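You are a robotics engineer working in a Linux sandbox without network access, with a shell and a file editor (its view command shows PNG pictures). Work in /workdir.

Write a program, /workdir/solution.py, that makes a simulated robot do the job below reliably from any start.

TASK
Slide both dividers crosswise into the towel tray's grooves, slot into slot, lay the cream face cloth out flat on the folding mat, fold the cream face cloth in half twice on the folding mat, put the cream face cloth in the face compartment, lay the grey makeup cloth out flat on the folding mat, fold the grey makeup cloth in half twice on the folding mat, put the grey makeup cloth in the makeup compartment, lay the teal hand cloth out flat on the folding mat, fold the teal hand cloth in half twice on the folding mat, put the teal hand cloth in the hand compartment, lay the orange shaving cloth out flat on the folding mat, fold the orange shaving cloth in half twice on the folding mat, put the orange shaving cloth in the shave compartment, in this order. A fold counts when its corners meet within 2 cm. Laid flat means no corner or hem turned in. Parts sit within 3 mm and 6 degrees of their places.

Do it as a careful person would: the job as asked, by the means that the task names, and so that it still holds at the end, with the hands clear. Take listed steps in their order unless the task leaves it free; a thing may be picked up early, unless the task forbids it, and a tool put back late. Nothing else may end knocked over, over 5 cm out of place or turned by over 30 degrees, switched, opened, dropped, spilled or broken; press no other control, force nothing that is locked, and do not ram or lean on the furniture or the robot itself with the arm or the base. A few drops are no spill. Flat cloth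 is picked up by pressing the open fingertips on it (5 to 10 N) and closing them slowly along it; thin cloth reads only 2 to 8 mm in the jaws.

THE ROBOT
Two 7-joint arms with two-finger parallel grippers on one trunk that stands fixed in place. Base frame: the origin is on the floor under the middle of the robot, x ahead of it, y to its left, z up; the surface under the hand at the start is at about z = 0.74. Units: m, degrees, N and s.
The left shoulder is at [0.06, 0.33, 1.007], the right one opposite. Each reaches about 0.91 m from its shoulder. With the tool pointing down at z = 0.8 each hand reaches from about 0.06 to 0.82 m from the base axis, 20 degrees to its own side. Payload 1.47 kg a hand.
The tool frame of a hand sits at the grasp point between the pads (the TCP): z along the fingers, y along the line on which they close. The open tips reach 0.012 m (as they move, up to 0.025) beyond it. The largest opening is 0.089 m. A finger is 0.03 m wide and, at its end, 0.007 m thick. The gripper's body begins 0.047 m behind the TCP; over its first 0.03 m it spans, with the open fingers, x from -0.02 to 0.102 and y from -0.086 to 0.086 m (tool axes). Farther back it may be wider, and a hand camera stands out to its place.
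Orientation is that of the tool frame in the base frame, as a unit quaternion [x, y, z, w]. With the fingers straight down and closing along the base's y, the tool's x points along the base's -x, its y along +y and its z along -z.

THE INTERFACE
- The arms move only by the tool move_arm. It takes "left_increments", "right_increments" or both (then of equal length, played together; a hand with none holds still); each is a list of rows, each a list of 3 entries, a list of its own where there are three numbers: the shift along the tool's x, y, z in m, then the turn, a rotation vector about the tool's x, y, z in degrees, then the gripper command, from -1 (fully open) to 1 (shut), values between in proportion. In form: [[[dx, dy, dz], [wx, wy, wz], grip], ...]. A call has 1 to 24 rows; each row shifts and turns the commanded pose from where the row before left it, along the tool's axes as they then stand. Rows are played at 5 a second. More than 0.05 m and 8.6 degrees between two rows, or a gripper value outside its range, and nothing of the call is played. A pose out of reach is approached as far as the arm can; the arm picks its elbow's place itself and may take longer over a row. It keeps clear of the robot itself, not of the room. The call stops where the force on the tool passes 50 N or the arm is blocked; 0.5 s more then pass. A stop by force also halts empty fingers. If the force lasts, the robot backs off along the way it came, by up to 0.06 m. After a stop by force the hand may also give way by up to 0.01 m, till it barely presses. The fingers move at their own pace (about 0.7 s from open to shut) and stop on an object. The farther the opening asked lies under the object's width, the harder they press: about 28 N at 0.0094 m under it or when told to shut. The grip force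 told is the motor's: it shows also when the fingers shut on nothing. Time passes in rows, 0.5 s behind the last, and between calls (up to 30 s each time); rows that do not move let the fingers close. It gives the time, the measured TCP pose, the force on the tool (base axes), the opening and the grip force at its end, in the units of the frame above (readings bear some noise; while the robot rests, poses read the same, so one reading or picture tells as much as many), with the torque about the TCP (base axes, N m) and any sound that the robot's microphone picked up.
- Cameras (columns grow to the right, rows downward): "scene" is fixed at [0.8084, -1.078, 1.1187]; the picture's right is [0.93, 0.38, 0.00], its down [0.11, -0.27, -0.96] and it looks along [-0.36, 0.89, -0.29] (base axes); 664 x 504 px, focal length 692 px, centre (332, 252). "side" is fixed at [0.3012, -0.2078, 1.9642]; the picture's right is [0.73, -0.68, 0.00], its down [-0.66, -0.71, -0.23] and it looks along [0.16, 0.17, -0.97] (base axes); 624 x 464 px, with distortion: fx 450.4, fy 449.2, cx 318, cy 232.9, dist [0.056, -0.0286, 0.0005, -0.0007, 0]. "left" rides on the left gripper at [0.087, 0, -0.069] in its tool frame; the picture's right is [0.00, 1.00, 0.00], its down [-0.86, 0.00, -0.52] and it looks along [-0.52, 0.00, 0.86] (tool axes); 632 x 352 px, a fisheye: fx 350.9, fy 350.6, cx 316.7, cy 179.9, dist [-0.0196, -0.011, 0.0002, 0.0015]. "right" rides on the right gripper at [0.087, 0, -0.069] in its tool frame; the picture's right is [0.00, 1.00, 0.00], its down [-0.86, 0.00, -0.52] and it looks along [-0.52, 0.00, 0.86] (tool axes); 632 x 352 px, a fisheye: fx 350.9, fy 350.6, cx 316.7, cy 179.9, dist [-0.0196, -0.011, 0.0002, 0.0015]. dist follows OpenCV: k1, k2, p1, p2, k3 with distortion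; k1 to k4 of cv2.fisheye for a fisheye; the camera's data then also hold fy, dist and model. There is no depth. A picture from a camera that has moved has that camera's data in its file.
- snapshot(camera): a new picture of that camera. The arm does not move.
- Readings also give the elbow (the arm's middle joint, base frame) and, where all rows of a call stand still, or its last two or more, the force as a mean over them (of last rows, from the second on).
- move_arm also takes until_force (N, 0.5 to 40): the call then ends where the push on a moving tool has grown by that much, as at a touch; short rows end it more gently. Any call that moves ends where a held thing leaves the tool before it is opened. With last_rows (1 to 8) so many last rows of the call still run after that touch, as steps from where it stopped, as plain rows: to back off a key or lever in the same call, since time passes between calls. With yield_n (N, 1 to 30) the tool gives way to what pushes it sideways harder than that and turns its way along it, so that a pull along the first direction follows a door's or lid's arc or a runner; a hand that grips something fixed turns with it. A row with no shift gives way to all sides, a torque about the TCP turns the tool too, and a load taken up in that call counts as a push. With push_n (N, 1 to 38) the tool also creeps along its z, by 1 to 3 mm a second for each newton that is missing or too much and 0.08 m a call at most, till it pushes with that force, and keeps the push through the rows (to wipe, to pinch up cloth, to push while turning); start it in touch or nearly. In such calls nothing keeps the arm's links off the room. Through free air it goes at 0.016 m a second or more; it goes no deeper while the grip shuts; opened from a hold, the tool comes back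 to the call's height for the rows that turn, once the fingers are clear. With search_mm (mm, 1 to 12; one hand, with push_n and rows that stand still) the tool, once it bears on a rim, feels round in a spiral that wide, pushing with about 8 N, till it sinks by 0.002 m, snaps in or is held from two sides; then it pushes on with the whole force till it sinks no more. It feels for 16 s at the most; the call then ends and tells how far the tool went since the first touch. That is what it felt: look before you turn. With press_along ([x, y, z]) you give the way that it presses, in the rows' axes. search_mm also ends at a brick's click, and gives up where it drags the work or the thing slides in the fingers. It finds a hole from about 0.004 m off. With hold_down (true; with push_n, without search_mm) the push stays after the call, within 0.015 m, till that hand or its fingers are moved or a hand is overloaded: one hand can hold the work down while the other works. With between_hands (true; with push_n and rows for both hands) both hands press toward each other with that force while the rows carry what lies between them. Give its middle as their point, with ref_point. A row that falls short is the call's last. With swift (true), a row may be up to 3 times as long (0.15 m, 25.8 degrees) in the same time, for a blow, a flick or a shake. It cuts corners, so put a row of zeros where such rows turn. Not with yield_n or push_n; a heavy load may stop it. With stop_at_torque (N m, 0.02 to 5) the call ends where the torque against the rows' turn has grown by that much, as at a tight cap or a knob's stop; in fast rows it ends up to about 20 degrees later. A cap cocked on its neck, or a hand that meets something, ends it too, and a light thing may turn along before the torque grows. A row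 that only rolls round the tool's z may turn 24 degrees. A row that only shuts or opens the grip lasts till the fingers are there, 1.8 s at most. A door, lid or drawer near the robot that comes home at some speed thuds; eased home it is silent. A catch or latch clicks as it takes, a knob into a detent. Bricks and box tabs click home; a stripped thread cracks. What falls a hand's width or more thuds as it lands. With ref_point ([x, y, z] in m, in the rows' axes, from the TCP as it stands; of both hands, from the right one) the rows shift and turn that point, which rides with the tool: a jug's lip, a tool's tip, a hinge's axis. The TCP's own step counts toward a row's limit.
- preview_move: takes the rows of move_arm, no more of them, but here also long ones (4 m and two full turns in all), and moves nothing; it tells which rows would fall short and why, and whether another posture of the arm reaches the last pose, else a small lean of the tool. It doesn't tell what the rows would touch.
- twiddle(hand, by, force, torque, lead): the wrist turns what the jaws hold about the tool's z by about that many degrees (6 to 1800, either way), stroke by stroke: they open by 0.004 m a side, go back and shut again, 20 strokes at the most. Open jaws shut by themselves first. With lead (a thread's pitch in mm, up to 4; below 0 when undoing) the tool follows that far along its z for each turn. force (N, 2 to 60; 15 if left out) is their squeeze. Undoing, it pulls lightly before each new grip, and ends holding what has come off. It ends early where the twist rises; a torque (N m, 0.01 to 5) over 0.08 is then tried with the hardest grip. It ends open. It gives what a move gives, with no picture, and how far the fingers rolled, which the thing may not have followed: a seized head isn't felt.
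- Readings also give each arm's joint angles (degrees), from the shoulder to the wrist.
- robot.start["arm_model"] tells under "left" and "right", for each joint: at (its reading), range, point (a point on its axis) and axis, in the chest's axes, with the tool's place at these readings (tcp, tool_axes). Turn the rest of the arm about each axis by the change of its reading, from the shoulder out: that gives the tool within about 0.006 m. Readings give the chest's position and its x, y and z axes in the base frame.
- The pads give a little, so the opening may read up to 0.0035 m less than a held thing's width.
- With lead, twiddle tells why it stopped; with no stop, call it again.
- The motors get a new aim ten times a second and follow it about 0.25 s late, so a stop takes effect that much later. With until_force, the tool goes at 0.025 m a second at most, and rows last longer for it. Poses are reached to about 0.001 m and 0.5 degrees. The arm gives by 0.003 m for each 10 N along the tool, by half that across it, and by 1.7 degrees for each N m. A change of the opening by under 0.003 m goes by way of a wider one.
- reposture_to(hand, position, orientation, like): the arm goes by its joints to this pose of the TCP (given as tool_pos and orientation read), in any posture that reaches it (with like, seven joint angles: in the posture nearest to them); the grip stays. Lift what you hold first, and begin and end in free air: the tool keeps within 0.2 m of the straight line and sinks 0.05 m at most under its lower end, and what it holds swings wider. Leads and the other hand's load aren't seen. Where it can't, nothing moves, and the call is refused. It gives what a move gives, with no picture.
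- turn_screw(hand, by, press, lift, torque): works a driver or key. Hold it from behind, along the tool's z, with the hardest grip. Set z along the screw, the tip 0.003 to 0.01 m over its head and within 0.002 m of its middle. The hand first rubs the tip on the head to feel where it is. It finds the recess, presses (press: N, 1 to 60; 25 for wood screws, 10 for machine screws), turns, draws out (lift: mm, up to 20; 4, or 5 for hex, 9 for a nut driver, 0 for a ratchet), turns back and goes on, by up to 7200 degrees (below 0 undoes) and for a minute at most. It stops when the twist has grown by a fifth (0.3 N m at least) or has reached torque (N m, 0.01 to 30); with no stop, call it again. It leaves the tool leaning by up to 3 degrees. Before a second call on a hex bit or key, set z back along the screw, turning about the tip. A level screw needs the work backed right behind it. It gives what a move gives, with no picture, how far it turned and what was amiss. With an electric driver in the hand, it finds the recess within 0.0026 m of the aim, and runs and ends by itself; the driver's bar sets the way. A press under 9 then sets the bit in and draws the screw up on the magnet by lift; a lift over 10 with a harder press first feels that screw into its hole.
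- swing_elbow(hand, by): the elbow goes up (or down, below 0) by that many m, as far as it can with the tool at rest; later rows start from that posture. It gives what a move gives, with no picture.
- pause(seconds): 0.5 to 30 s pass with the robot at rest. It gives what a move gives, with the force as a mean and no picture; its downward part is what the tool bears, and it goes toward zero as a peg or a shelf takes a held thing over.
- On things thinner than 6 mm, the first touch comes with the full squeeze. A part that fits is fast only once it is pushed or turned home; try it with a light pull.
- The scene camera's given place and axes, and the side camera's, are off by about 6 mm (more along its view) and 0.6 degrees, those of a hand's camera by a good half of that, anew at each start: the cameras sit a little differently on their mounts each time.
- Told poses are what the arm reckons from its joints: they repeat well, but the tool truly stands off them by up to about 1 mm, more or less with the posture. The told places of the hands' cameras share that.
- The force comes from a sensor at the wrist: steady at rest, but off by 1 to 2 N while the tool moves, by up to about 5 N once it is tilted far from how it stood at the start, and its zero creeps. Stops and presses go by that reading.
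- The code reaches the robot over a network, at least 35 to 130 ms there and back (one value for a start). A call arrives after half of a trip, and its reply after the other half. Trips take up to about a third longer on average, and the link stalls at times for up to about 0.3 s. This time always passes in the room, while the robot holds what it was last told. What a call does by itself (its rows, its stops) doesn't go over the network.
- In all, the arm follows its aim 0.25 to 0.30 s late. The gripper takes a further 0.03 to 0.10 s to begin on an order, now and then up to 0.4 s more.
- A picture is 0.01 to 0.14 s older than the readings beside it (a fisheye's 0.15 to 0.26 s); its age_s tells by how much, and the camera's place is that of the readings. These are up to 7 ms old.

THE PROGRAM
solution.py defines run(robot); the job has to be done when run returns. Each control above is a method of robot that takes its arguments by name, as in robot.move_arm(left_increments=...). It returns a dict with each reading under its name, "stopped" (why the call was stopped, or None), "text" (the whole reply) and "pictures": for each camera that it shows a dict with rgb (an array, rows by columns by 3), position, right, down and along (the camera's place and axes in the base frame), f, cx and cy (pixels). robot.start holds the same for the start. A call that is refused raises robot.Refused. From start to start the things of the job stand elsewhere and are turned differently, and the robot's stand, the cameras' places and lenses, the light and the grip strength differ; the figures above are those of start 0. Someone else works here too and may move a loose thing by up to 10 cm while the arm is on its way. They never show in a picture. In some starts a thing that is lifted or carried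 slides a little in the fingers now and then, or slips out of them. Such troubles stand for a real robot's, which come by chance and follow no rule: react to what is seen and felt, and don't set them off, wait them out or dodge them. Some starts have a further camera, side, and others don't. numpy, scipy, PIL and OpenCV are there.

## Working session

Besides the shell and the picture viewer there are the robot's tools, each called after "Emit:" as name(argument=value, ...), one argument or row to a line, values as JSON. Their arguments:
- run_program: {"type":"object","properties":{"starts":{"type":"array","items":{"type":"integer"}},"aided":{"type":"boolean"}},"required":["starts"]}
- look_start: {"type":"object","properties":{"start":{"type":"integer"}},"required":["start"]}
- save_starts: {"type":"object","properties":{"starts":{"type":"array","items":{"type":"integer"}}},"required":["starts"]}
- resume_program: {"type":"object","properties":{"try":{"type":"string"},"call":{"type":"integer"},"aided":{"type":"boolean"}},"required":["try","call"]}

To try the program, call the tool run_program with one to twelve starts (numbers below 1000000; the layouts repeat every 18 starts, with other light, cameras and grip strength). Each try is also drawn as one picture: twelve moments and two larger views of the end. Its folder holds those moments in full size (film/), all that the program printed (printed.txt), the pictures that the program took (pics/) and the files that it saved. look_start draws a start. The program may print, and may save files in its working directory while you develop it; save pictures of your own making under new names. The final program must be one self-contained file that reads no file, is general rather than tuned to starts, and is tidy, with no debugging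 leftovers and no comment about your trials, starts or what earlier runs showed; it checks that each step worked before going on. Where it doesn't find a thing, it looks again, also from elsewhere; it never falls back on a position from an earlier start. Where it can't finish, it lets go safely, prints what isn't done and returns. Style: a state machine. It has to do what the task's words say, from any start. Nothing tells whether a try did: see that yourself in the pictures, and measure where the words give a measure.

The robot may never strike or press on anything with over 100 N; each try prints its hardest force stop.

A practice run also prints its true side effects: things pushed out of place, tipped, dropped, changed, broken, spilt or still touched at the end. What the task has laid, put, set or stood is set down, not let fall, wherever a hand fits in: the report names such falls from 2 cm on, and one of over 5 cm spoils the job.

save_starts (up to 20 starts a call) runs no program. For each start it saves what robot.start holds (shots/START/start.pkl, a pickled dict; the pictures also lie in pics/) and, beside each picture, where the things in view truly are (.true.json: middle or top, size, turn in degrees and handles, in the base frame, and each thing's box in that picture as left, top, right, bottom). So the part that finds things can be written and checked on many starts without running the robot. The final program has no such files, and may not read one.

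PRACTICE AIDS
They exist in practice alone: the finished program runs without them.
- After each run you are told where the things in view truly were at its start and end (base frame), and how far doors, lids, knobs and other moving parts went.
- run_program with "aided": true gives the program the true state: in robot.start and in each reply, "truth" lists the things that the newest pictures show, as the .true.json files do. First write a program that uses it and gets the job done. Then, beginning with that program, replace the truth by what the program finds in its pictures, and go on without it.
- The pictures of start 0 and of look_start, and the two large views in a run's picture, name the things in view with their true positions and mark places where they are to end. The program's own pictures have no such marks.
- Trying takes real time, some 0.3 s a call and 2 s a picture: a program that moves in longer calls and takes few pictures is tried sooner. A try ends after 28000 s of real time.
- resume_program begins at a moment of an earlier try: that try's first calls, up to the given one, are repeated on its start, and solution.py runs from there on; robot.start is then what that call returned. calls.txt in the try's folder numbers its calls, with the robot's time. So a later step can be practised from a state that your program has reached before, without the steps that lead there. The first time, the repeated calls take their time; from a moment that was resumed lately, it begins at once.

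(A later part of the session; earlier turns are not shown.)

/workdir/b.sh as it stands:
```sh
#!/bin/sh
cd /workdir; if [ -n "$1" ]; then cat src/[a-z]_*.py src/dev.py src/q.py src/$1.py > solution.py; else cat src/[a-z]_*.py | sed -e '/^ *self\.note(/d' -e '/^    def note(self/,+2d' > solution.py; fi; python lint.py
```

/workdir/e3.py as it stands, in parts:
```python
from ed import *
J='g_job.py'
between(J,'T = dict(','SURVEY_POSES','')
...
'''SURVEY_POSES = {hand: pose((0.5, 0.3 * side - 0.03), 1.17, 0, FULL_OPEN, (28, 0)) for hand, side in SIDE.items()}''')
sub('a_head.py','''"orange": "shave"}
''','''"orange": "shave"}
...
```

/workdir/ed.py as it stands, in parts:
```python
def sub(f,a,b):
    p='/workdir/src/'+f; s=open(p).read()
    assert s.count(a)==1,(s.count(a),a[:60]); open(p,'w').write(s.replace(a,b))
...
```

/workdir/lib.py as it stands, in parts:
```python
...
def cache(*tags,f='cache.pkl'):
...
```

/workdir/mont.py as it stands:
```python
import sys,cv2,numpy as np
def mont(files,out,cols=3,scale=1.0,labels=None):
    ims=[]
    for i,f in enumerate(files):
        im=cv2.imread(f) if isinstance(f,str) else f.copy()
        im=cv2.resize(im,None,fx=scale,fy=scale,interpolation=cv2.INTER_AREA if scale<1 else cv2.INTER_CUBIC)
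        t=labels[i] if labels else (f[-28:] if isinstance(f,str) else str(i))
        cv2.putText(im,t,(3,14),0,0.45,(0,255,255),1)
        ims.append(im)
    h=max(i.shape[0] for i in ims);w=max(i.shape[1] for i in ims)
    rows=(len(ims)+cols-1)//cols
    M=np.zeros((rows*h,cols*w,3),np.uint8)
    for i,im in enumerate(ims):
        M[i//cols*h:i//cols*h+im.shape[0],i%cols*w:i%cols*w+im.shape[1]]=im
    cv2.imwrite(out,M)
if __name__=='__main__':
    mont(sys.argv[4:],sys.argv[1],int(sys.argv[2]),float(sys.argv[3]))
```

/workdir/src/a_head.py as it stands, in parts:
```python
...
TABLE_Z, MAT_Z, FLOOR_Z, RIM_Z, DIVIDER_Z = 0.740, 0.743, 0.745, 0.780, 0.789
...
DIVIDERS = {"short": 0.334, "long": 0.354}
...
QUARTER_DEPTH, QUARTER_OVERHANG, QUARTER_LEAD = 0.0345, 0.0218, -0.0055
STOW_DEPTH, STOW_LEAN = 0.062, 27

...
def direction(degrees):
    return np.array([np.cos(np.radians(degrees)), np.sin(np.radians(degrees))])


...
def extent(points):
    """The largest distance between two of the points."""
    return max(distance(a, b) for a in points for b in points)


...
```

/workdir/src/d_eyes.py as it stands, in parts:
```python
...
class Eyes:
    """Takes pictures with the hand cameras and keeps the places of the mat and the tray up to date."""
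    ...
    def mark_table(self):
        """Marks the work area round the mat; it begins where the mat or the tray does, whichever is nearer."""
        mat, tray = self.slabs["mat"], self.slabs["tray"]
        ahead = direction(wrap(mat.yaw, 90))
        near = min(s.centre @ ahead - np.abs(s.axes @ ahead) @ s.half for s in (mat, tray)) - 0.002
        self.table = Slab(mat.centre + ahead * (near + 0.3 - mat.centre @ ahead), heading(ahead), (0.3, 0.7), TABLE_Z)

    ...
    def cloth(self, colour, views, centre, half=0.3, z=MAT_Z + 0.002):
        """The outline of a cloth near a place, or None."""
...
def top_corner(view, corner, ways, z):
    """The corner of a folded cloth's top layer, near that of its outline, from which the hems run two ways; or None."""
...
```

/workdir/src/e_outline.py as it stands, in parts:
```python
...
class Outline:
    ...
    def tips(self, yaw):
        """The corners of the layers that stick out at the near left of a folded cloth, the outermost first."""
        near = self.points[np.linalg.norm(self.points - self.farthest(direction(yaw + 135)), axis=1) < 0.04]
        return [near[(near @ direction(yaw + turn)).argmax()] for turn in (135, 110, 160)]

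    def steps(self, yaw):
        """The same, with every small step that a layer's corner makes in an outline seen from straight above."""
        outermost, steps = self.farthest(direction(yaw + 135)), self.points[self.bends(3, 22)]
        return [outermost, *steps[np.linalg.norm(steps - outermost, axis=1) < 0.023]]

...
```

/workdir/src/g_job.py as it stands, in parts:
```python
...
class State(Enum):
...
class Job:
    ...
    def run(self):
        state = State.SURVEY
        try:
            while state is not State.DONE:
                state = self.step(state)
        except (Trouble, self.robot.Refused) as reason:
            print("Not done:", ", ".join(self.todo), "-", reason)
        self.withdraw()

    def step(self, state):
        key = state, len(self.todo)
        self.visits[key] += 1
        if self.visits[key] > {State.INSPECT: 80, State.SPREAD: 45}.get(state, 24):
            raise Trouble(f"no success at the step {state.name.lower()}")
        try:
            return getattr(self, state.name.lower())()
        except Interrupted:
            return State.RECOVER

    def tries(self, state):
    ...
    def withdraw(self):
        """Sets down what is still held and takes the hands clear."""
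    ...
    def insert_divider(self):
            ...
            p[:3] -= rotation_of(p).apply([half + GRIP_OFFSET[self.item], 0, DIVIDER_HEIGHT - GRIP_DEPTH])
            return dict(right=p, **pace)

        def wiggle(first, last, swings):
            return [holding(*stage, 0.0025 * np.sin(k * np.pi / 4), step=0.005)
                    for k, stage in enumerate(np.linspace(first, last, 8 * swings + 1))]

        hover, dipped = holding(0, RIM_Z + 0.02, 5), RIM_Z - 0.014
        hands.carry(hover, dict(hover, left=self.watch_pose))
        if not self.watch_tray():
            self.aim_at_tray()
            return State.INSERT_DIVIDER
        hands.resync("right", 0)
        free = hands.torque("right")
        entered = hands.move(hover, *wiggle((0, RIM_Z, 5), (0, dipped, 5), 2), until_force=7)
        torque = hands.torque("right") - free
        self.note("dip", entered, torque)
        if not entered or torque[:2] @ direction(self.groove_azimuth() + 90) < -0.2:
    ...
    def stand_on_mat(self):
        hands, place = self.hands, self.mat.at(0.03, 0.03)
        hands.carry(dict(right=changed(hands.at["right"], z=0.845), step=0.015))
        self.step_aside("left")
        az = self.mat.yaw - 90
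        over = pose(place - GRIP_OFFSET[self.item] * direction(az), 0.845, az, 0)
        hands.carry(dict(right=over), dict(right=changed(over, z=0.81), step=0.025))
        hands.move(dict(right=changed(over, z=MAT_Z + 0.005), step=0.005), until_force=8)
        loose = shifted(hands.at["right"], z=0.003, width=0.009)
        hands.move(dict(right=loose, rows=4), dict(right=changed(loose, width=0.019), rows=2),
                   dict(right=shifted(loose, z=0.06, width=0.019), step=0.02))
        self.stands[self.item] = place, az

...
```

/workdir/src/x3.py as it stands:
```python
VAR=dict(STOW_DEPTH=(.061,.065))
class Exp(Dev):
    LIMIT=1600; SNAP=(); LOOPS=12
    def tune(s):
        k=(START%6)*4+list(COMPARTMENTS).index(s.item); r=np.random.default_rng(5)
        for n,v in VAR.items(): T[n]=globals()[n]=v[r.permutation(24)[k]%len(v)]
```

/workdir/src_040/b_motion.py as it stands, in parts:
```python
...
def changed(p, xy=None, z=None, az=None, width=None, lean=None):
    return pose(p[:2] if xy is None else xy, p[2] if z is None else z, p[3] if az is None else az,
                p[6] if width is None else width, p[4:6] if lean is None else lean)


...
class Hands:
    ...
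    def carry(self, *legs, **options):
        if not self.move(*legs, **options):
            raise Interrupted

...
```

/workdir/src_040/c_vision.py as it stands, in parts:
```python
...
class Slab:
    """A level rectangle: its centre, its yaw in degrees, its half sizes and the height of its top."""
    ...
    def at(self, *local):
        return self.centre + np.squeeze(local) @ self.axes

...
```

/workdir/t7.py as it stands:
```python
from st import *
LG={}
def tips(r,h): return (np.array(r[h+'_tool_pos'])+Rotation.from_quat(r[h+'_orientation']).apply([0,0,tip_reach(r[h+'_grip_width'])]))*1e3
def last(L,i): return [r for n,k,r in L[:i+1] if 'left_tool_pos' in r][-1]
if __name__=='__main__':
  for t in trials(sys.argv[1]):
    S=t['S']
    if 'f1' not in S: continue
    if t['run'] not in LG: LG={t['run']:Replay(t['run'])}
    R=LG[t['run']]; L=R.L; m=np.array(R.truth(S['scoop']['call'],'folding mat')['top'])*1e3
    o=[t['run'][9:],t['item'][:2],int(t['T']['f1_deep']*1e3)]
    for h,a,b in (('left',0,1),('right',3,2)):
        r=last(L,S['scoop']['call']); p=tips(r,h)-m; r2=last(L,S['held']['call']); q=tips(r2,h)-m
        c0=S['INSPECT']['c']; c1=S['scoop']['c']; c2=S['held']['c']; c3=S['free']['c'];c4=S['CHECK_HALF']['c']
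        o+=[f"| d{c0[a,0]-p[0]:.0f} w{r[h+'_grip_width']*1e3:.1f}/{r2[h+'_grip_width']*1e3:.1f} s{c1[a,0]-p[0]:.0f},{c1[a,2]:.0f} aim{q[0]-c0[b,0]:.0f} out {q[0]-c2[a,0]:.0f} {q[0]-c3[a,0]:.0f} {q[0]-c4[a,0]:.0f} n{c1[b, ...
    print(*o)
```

```bash
cd /workdir; cat > t42.py <<'E'
from lib import *
from st import f
C=cache('tray',f='cache2.pkl'); rows=[]
for o in C:
    E=Eyes.__new__(Eyes); E.slabs={k:Slab(*v) for k,v in o['slabs'].items()}; E.mark_table(); v=o['views'][0]; c=o['c'][:,:2]
    cl=E.cloth(o['item'],[v],c[3]+(.03,-.03),.14,FLOOR_Z+.012); tips=cl.steps(0); top=top_corner(v,tips[0],(direction(0),direction(-90)),FLOOR_Z+.022)
    P=(cl.points-top)*1e3; c=(c-c[3])*1e3
    far=[P[np.abs(P[:,1]-y)<3,0].max() if (np.abs(P[:,1]-y)<3).any() else 0 for y in (0,-15,-40)]
    rows.append(((c[0,0]+c[1,0])/2,(c[2,0])/2,*far,extent(c),len(cl.cut),o['name'],c))
for r in sorted(rows,key=lambda r:r[3]): print(r[-2],*[f'{x:.0f}' for x in r[:-2]],''.join(map(f,r[-1][:3])))
E
python t42.py
```

```text
3947gr183 -6 -5 124 130 123 13 710 (-5,-2)(-7,3)(-10,9)
4051te470 -10 -6 126 131 124 16 617 (-13,1)(-8,10)(-12,10)
4060gr283 -1 -4 114 132 126 17 508 (1,8)(-3,17)(-7,10)
4060te350 -3 -4 111 132 126 14 510 (-4,3)(-1,14)(-7,12)
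3945or467 -3 -2 135 133 132 13 822 (-4,0)(-1,13)(-3,13)
3945te295 -2 -3 133 133 130 12 907 (-5,-3)(2,7)(-6,8)
3943gr275 -3 -2 123 134 127 14 550 (-3,-2)(-3,10)(-3,12)
4058te298 -12 -1 115 135 129 18 772 (-14,0)(-10,12)(-1,12)
4061gr378 5 -1 137 135 133 20 751 (4,6)(6,19)(-2,7)
4168te250 -4 -1 135 135 130 16 844 (-5,0)(-3,16)(-2,6)
4168or433 1 1 135 136 131 15 962 (-1,3)(2,12)(1,15)
4172or446 3 -1 133 136 131 16 724 (1,6)(4,16)(-2,10)
3947or346 1 -1 136 136 135 11 614 (-1,0)(2,11)(-1,10)
4170te443 -5 0 137 136 131 15 714 (-6,2)(-4,14)(0,12)
4171te451 1 0 137 136 132 13 627 (1,4)(0,6)(0,13)
3944te344 -5 -1 137 136 132 16 816 (-8,1)(-1,15)(-2,11)
4172gr317 -11 1 138 137 130 23 704 (-13,-6)(-10,7)(1,12)
4061gr432 -3 -1 138 137 135 14 869 (-2,-1)(-3,13)(-1,12)
4061te502 6 0 119 137 130 19 763 (7,10)(6,18)(0,14)
4067cr146 2 0 138 137 133 15 628 (1,1)(3,15)(0,10)
3944or403 -1 -1 132 137 131 15 783 (-5,-2)(3,11)(-2,10)
4168cr128 -3 1 127 137 132 11 662 (-3,0)(-2,11)(1,10)
4061cr276 -2 1 139 137 131 13 727 (-4,4)(0,13)(1,12)
4168gr189 -4 1 123 137 131 15 689 (-7,0)(-1,14)(1,11)
4173or407 2 1 140 137 131 18 706 (3,8)(0,18)(1,15)
4173gr284 3 0 138 137 133 15 598 (2,4)(3,15)(0,12)
4067gr227 7 1 138 137 135 18 756 (4,-3)(9,14)(2,13)
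4168or369 2 1 140 137 138 19 862 (2,10)(2,19)(1,13)
4170cr128 -7 0 131 137 132 18 627 (-8,-6)(-6,10)(0,10)
4053te260 -9 1 119 137 131 20 693 (-11,-4)(-7,6)(1,12)
3946te321 3 -2 137 138 133 16 658 (2,-3)(3,13)(-3,10)
4053or336 -4 1 136 138 133 18 745 (-6,0)(-1,10)(2,16)
3947cr128 6 1 90 138 134 16 585 (3,7)(10,13)(1,12)
3947te241 -2 1 138 138 133 15 679 (-4,3)(1,12)(1,15)
4170or570 1 -1 139 138 133 16 908 (-1,6)(2,16)(-2,13)
4058cr137 -1 -1 138 138 134 14 661 (-1,5)(0,14)(-1,12)
4053cr135 1 0 137 138 134 13 672 (-1,1)(4,10)(0,13)
4053or422 -5 1 140 138 133 14 813 (-5,3)(-4,13)(1,14)
4060or542 4 0 140 138 134 16 751 (3,4)(4,16)(0,15)
4173te345 5 0 139 138 134 16 662 (6,8)(3,16)(0,13)
3946cr191 -1 1 139 138 134 15 568 (-3,3)(1,15)(1,12)
4058or360 1 -1 139 138 133 18 808 (-2,6)(3,18)(-2,10)
3945gr234 -3 -0 137 138 133 16 781 (-7,-4)(1,8)(-1,11)
3945cr170 3 0 137 138 133 14 769 (0,-1)(7,7)(0,13)
4053gr199 -9 2 136 138 133 24 717 (-11,-4)(-8,6)(3,15)
4171or628 -4 1 139 138 135 16 651 (-6,3)(-2,16)(2,13)
4061cr126 7 4 100 138 136 19 699 (3,8)(11,15)(8,13)
3944gr217 -5 -1 104 138 134 16 773 (-8,1)(-1,15)(-1,8)
4172cr137 -5 1 131 139 132 12 616 (-7,1)(-3,12)(1,9)
4067te292 3 2 137 139 134 17 707 (2,3)(5,9)(5,16)
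4170or508 1 0 140 139 134 17 864 (0,2)(2,17)(0,10)
4051gr275 9 1 123 139 133 15 650 (12,4)(6,14)(2,15)
3943or432 -2 0 137 139 132 14 640 (-4,0)(0,12)(0,13)
4169gr412 4 2 139 139 137 16 707 (4,3)(4,15)(4,11)
4171te308 -3 1 140 139 134 17 599 (-4,5)(-1,13)(3,17)
4058gr238 -6 -1 139 139 134 16 698 (-8,-1)(-3,14)(-2,9)
4170gr194 -3 -2 139 139 135 12 701 (-2,3)(-3,12)(-3,10)
4060cr211 12 1 139 139 136 19 483 (18,5)(7,16)(1,11)
4172te381 0 1 139 139 135 15 685 (-2,5)(3,15)(1,10)
4171cr135 1 1 140 139 135 14 581 (2,1)(0,11)(2,14)
4169cr333 -10 2 140 140 134 23 720 (-12,-4)(-8,8)(4,13)
4173cr212 5 0 139 140 133 16 564 (5,4)(4,15)(0,11)
3946gr257 -5 2 116 140 135 17 581 (-8,0)(-2,13)(3,13)
3944cr153 -9 -1 118 140 133 16 666 (-12,-4)(-5,10)(-1,8)
3946or385 1 1 123 140 133 14 735 (-1,3)(3,14)(1,13)
4171te383 -3 3 128 140 133 17 628 (-3,1)(-3,8)(6,16)
4169te594 7 5 141 140 136 20 742 (6,4)(9,13)(10,17)
4060or471 11 2 143 140 137 26 650 (21,15)(1,23)(3,23)
4170te258 4 -2 141 140 138 18 770 (4,6)(4,18)(-4,11)
4168or315 2 2 142 140 139 20 951 (0,8)(3,20)(4,15)
4061or569 2 1 139 140 136 17 832 (-2,4)(6,16)(1,13)
3943te372 11 3 143 141 138 20 647 (16,12)(6,19)(5,17)
4067or359 2 0 138 141 135 15 742 (-2,2)(6,14)(0,14)
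4173cr155 -2 1 142 141 136 17 582 (-2,4)(-2,13)(2,17)
4172gr261 2 3 141 141 139 20 699 (1,4)(4,15)(7,19)
3943cr190 -4 -1 142 142 139 17 551 (-5,-2)(-3,15)(-1,9)
3942cr129 0 1 123 142 136 12 623 (-2,1)(2,10)(1,12)
4171gr199 8 5 142 143 138 16 562 (8,4)(7,13)(9,13)
4051cr197 -0 -1 130 143 138 15 553 (-5,0)(4,12)(-2,10)
4169te523 15 6 145 144 141 26 702 (13,8)(16,21)(11,15)
```

```bash
cd /workdir; cat t32.py; python t32.py 039 040 | cut -c1-18,85-200 | head -24
```

```text
from t7 import *
rows=[]
for pat in sys.argv[1:]:
  for t in trials(pat):
    S=t['S']
    if 'STOW' not in S or 'laid' not in S: continue
    if t['run'] not in LG: LG={t['run']:Replay(t['run'])}
    R=LG[t['run']]; L=R.L; m=np.array(R.truth(S['scoop']['call'],'folding mat')['top'])*1e3
    sc=[k for k in S if k.startswith('scoop')][-1]; he=[k for k in S if k.startswith('held')][-1]; o=[1,0,3,2]
    rs=[last(L,S[k]['call']) for k in (sc,'hang',he)]; P=[tips(r,'right')-m for r in rs]
    c0=S['f2']['c'][o]; c4=S['STOW']['c'][o]; d=(c4-c4[0])-(c0-c0[0])
    mid0=np.array(S['f2']['mid'])*1e3-m; mid4=np.array(S['STOW']['mid'])*1e3-m
    rows.append(dict(run=t['run'],item=t['item'],call=S['STOW']['call'],lean=t['T'].get('st_lean',27),depth=P[0][0]-c0[0,0],w=[r['right_grip_width']*1e3 for r in rs],c0=c0-P[0],sc=S[sc]['c'][o]-P[0],hang=S['hang']['c'][o]-P[1],held=S[he]['c'][o]-P[2],end=c4-P[2],d=d,mid0=mid0-P[0],mid4=mid4-P[2],h=S['f2']['top']*1e3))
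pickle.dump(rows,open('v/stow.pkl','wb'))
for r in sorted(rows,key=lambda r:r['d'][2,0]):
    if r['lean']<20: continue
    print(r['run'][11:],r['item'][:2],f"d{r['depth']:.0f} w{r['w'][0]:.1f}",'hang',f(r['hang'][:,0]),'held',f(r['held'][:,0]),f(r['held'][:,2]),'shift',f((r['end']-r['c0'])[:,0]),'mid',f((r['mid4']-r['mid0'])[:2]),'dx',f(r['d'][1:,0]),'dy',f(r['d'][1:,1]))
46 cr d51 w15.7 ha-5,-5,-10) mid (2,-7) dx (-69,-69,-74) dy (90,91,85)
60 cr d46 w14.8 ha3,4,-1) mid (1,-1) dx (-10,-9,-14) dy (-1,1,-4)
51 gr d45 w15.2 ha,5,-5) mid (-1,-0) dx (-7,-5,-15) dy (1,3,-2)
51 cr d53 w18.0 ha0,-9,-8) mid (-11,1) dx (-1,-0,1) dy (3,6,1)
60 or d46 w15.2 ha5,-4) mid (-3,0) dx (-4,-0,-9) dy (-1,3,-7)
61 te d47 w15.2 ha-1,0,-6) mid (-5,2) dx (0,1,-5) dy (-2,-3,-6)
45 te d46 w14.0 ha-6,-3,0) mid (-4,-1) dx (-1,2,5) dy (2,4,2)
60 gr d49 w14.4 ha4,3) mid (-5,2) dx (0,3,2) dy (-1,0,-4)
67 gr d50 w15.1 ha4,-1,-4) mid (-3,-2) dx (0,3,0) dy (8,11,7)
61 gr d47 w15.6 ha,-6,-5,-9) mid (-6,1) dx (3,4,-0) dy (3,4,-0)
60 te d47 w14.8 ha0,3,2) mid (-4,0) dx (2,5,4) dy (1,2,-2)
51 or d48 w17.6 ha2,-10,-7,-10) mid (-9,1) dx (2,5,2) dy (1,4,0)
61 cr d47 w14.3 ha,9,11,5) mid (1,2) dx (3,5,-1) dy (-1,2,-4)
43 gr d46 w14.7 ha,-6,2,-1) mid (-5,-2) dx (-1,7,4) dy (1,7,4)
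45 cr d47 w16.0 ha-0,3,1) mid (-5,-4) dx (4,7,5) dy (3,6,3)
51 te d51 w16.0 ha4,1,-1) mid (-4,-0) dx (2,7,5) dy (1,4,1)
43 cr d60 w15.6 ha-8,-1,-4) mid (-6,-0) dx (0,7,4) dy (6,8,5)
60 or d48 w14.8 ha-2,1,-7) mid (-3,0) dx (5,8,0) dy (5,7,1)
61 cr d53 w18.0 ha0,-10,-2,-8) mid (-8,-1) dx (0,8,2) dy (1,4,-0)
58 cr d50 w16.3 ha,-8,-2,-3) mid (-9,-1) dx (2,8,7) dy (3,5,2)
67 cr d53 w16.0 ha,0,3,0) mid (-6,-1) dx (6,9,6) dy (3,5,2)
44 or d46 w13.7 ha,-0,1) mid (-7,-1) dx (6,9,10) dy (5,8,5)
58 or d53 w16.7 ha3,-6,-4,-7) mid (-12,-1) dx (7,9,6) dy (2,4,-1)
67 te d49 w16.3 ha,-7,2,-4) mid (-11,1) dx (2,11,5) dy (1,5,2)
```

```bash
cd /workdir; python - <<'E'
from ed import *
sub('a_head.py','STOW_DEPTH, STOW_LEAN = 0.062, 27','STOW_DEPTH, STOW_LEAN = 0.064, 27')
sub('g_job.py','''        except Interrupted:
            return State.RECOVER
''','''        except (Interrupted, self.robot.Refused):
            return state if state in (State.SURVEY, State.REVIEW) else State.RECOVER
''')
sub('g_job.py','''        except (Trouble, self.robot.Refused) as reason:
            print("Not done:", ", ".join(self.todo), "-", reason)
        self.withdraw()
''','''        except Trouble as reason:
            left = [f"the {item} divider" if item in DIVIDERS else f"the {item} cloth" for item in self.todo]
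            print("Not done:", ", ".join(left) or "the last check", "-", reason)
        finally:
            self.withdraw()
''')
sub('g_job.py','''        hands.carry(hover, dict(hover, left=self.watch_pose))
''','''        hands.carry(dict(right=changed(hands.at["right"], xy=hover["right"])), hover, dict(hover, left=self.watch_pose))
''')
sub('g_job.py','''        hands.carry(dict(right=over), dict(right=changed(over, z=0.81), step=0.025))
''','''        hands.carry(dict(right=changed(over, xy=hands.at["right"])), dict(right=over),
                    dict(right=changed(over, z=0.81), step=0.025))
''')
E
sed -i 's/^VAR=.*/VAR=dict()/; s/LIMIT=1600/LIMIT=2000/' src/x3.py; ./b.sh x3; grep -B3 -h "long INSERT_DIVIDER -> REGRIP" runs/0{39,40,41}*/trace.txt | grep -E "dip|down|level|@" | cut -c1-140; echo; grep -h -A4 "long TAKE_DIVIDER -> INSERT" runs/0{39,40,41}*/trace.txt | grep -E "dip" | cut -c1-140
```

```text
built ok 1691 lines
   . dip True [ 0.01 -0.39 -0.01] | [ 1.5  1.5 38.5] yaw1.0 tilt1 trayyaw-90.0
@53 t=94 long INSERT_DIVIDER -> REGRIP_DIVIDER [ 1.5  1.5 38.5] yaw1.0 tilt1 trayyaw-90.0
   . dip True [ 0.03 -0.27 -0.06] | [ 3.5  0.5 38.5] yaw1.0 tilt1 trayyaw-90.0
@53 t=91 long INSERT_DIVIDER -> REGRIP_DIVIDER [ 3.5  0.5 38.5] yaw1.0 tilt1 trayyaw-90.0
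   . dip True [ 0.06 -0.37  0.  ] | [ 5.5 -0.5 37.5] yaw1.0 tilt1 trayyaw-90.0
@71 t=130 long INSERT_DIVIDER -> REGRIP_DIVIDER [ 5.5 -0.5 37.5] yaw1.0 tilt1 trayyaw-90.0
   . dip False [-0.09 -0.13 -0.07] | [-4.5  1.5 42.5] yaw0.0 tilt3 trayyaw-90.0
@53 t=94 long INSERT_DIVIDER -> REGRIP_DIVIDER [-4.5  1.5 42.5] yaw0.0 tilt3 trayyaw-90.0

   . dip True [-0.01 -0.04 -0.09] | [-0.5 -0.5 37.5] yaw0.0 tilt5 trayyaw-90.0
   . dip True [ 0.01 -0.39 -0.01] | [ 1.5  1.5 38.5] yaw1.0 tilt1 trayyaw-90.0
   . dip True [ 0.02 -0.05  0.  ] | [-0.5 -0.5 33.5] yaw0.0 tilt5 trayyaw-90.0
   . dip True [ 0.04 -0.05  0.  ] | [ 0.5 -0.5 34.5] yaw0.0 tilt5 trayyaw-90.0
   . dip True [ 0.03 -0.27 -0.06] | [ 3.5  0.5 38.5] yaw1.0 tilt1 trayyaw-90.0
   . dip True [ 0.06 -0.37  0.  ] | [ 5.5 -0.5 37.5] yaw1.0 tilt1 trayyaw-90.0
   . dip True [-0.1  -0.04 -0.13] | [ 1.5  1.5 35.5] yaw0.0 tilt4 trayyaw-90.0
   . dip True [-0.01  0.   -0.01] | [-2.5 -1.5 34.5] yaw0.0 tilt5 trayyaw-90.0
   . dip True [-0.01 -0.03  0.01] | [ 2.5 -1.5 32.5] yaw0.0 tilt6 trayyaw-90.0
   . dip True [-0.06 -0.01  0.  ] | [-0.5 -0.5 32.5] yaw0.0 tilt5 trayyaw-90.0
   . dip True [-0.05  0.06 -0.13] | [ 2.5  0.5 36.5] yaw0.0 tilt4 trayyaw-90.0
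   . dip True [ 0.01 -0.04  0.07] | [-0.5 -1.5 34.5] yaw0.0 tilt5 trayyaw-90.0
   . dip True [ 0.   -0.04 -0.04] | [ 0.5 -0.5 35.5] yaw1.0 tilt5 trayyaw-90.0
   . dip True [-0.02  0.02  0.  ] | [-2.5 -1.5 36.5] yaw0.0 tilt5 trayyaw-90.0
   . dip True [-0.11 -0.08 -0.2 ] | [ 2.5  0.5 35.5] yaw0.0 tilt4 trayyaw-90.0
   . dip True [0.01 0.01 0.01] | [-0.5 -1.5 35.5] yaw0.0 tilt5 trayyaw-90.0
   . dip True [-0.02  0.04 -0.02] | [ 2.5 -0.5 36.5] yaw0.0 tilt4 trayyaw-90.0
   . dip True [ 0.02 -0.06  0.01] | [-1.5 -0.5 36.5] yaw0.0 tilt5 trayyaw-90.0
   . dip True [0.01 0.05 0.01] | [ 2.5 -0.5 36.5] yaw0.0 tilt5 trayyaw-90.0
   . dip True [ 0.03 -0.03  0.01] | [-0.5 -0.5 36.5] yaw0.0 tilt4 trayyaw-90.0
   . dip False [-0.09 -0.13 -0.07] | [-4.5  1.5 42.5] yaw0.0 tilt3 trayyaw-90.0
   . dip True [-0.02  0.01 -0.05] | [-1.5 -0.5 34.5] yaw1.0 tilt5 trayyaw-90.0
```

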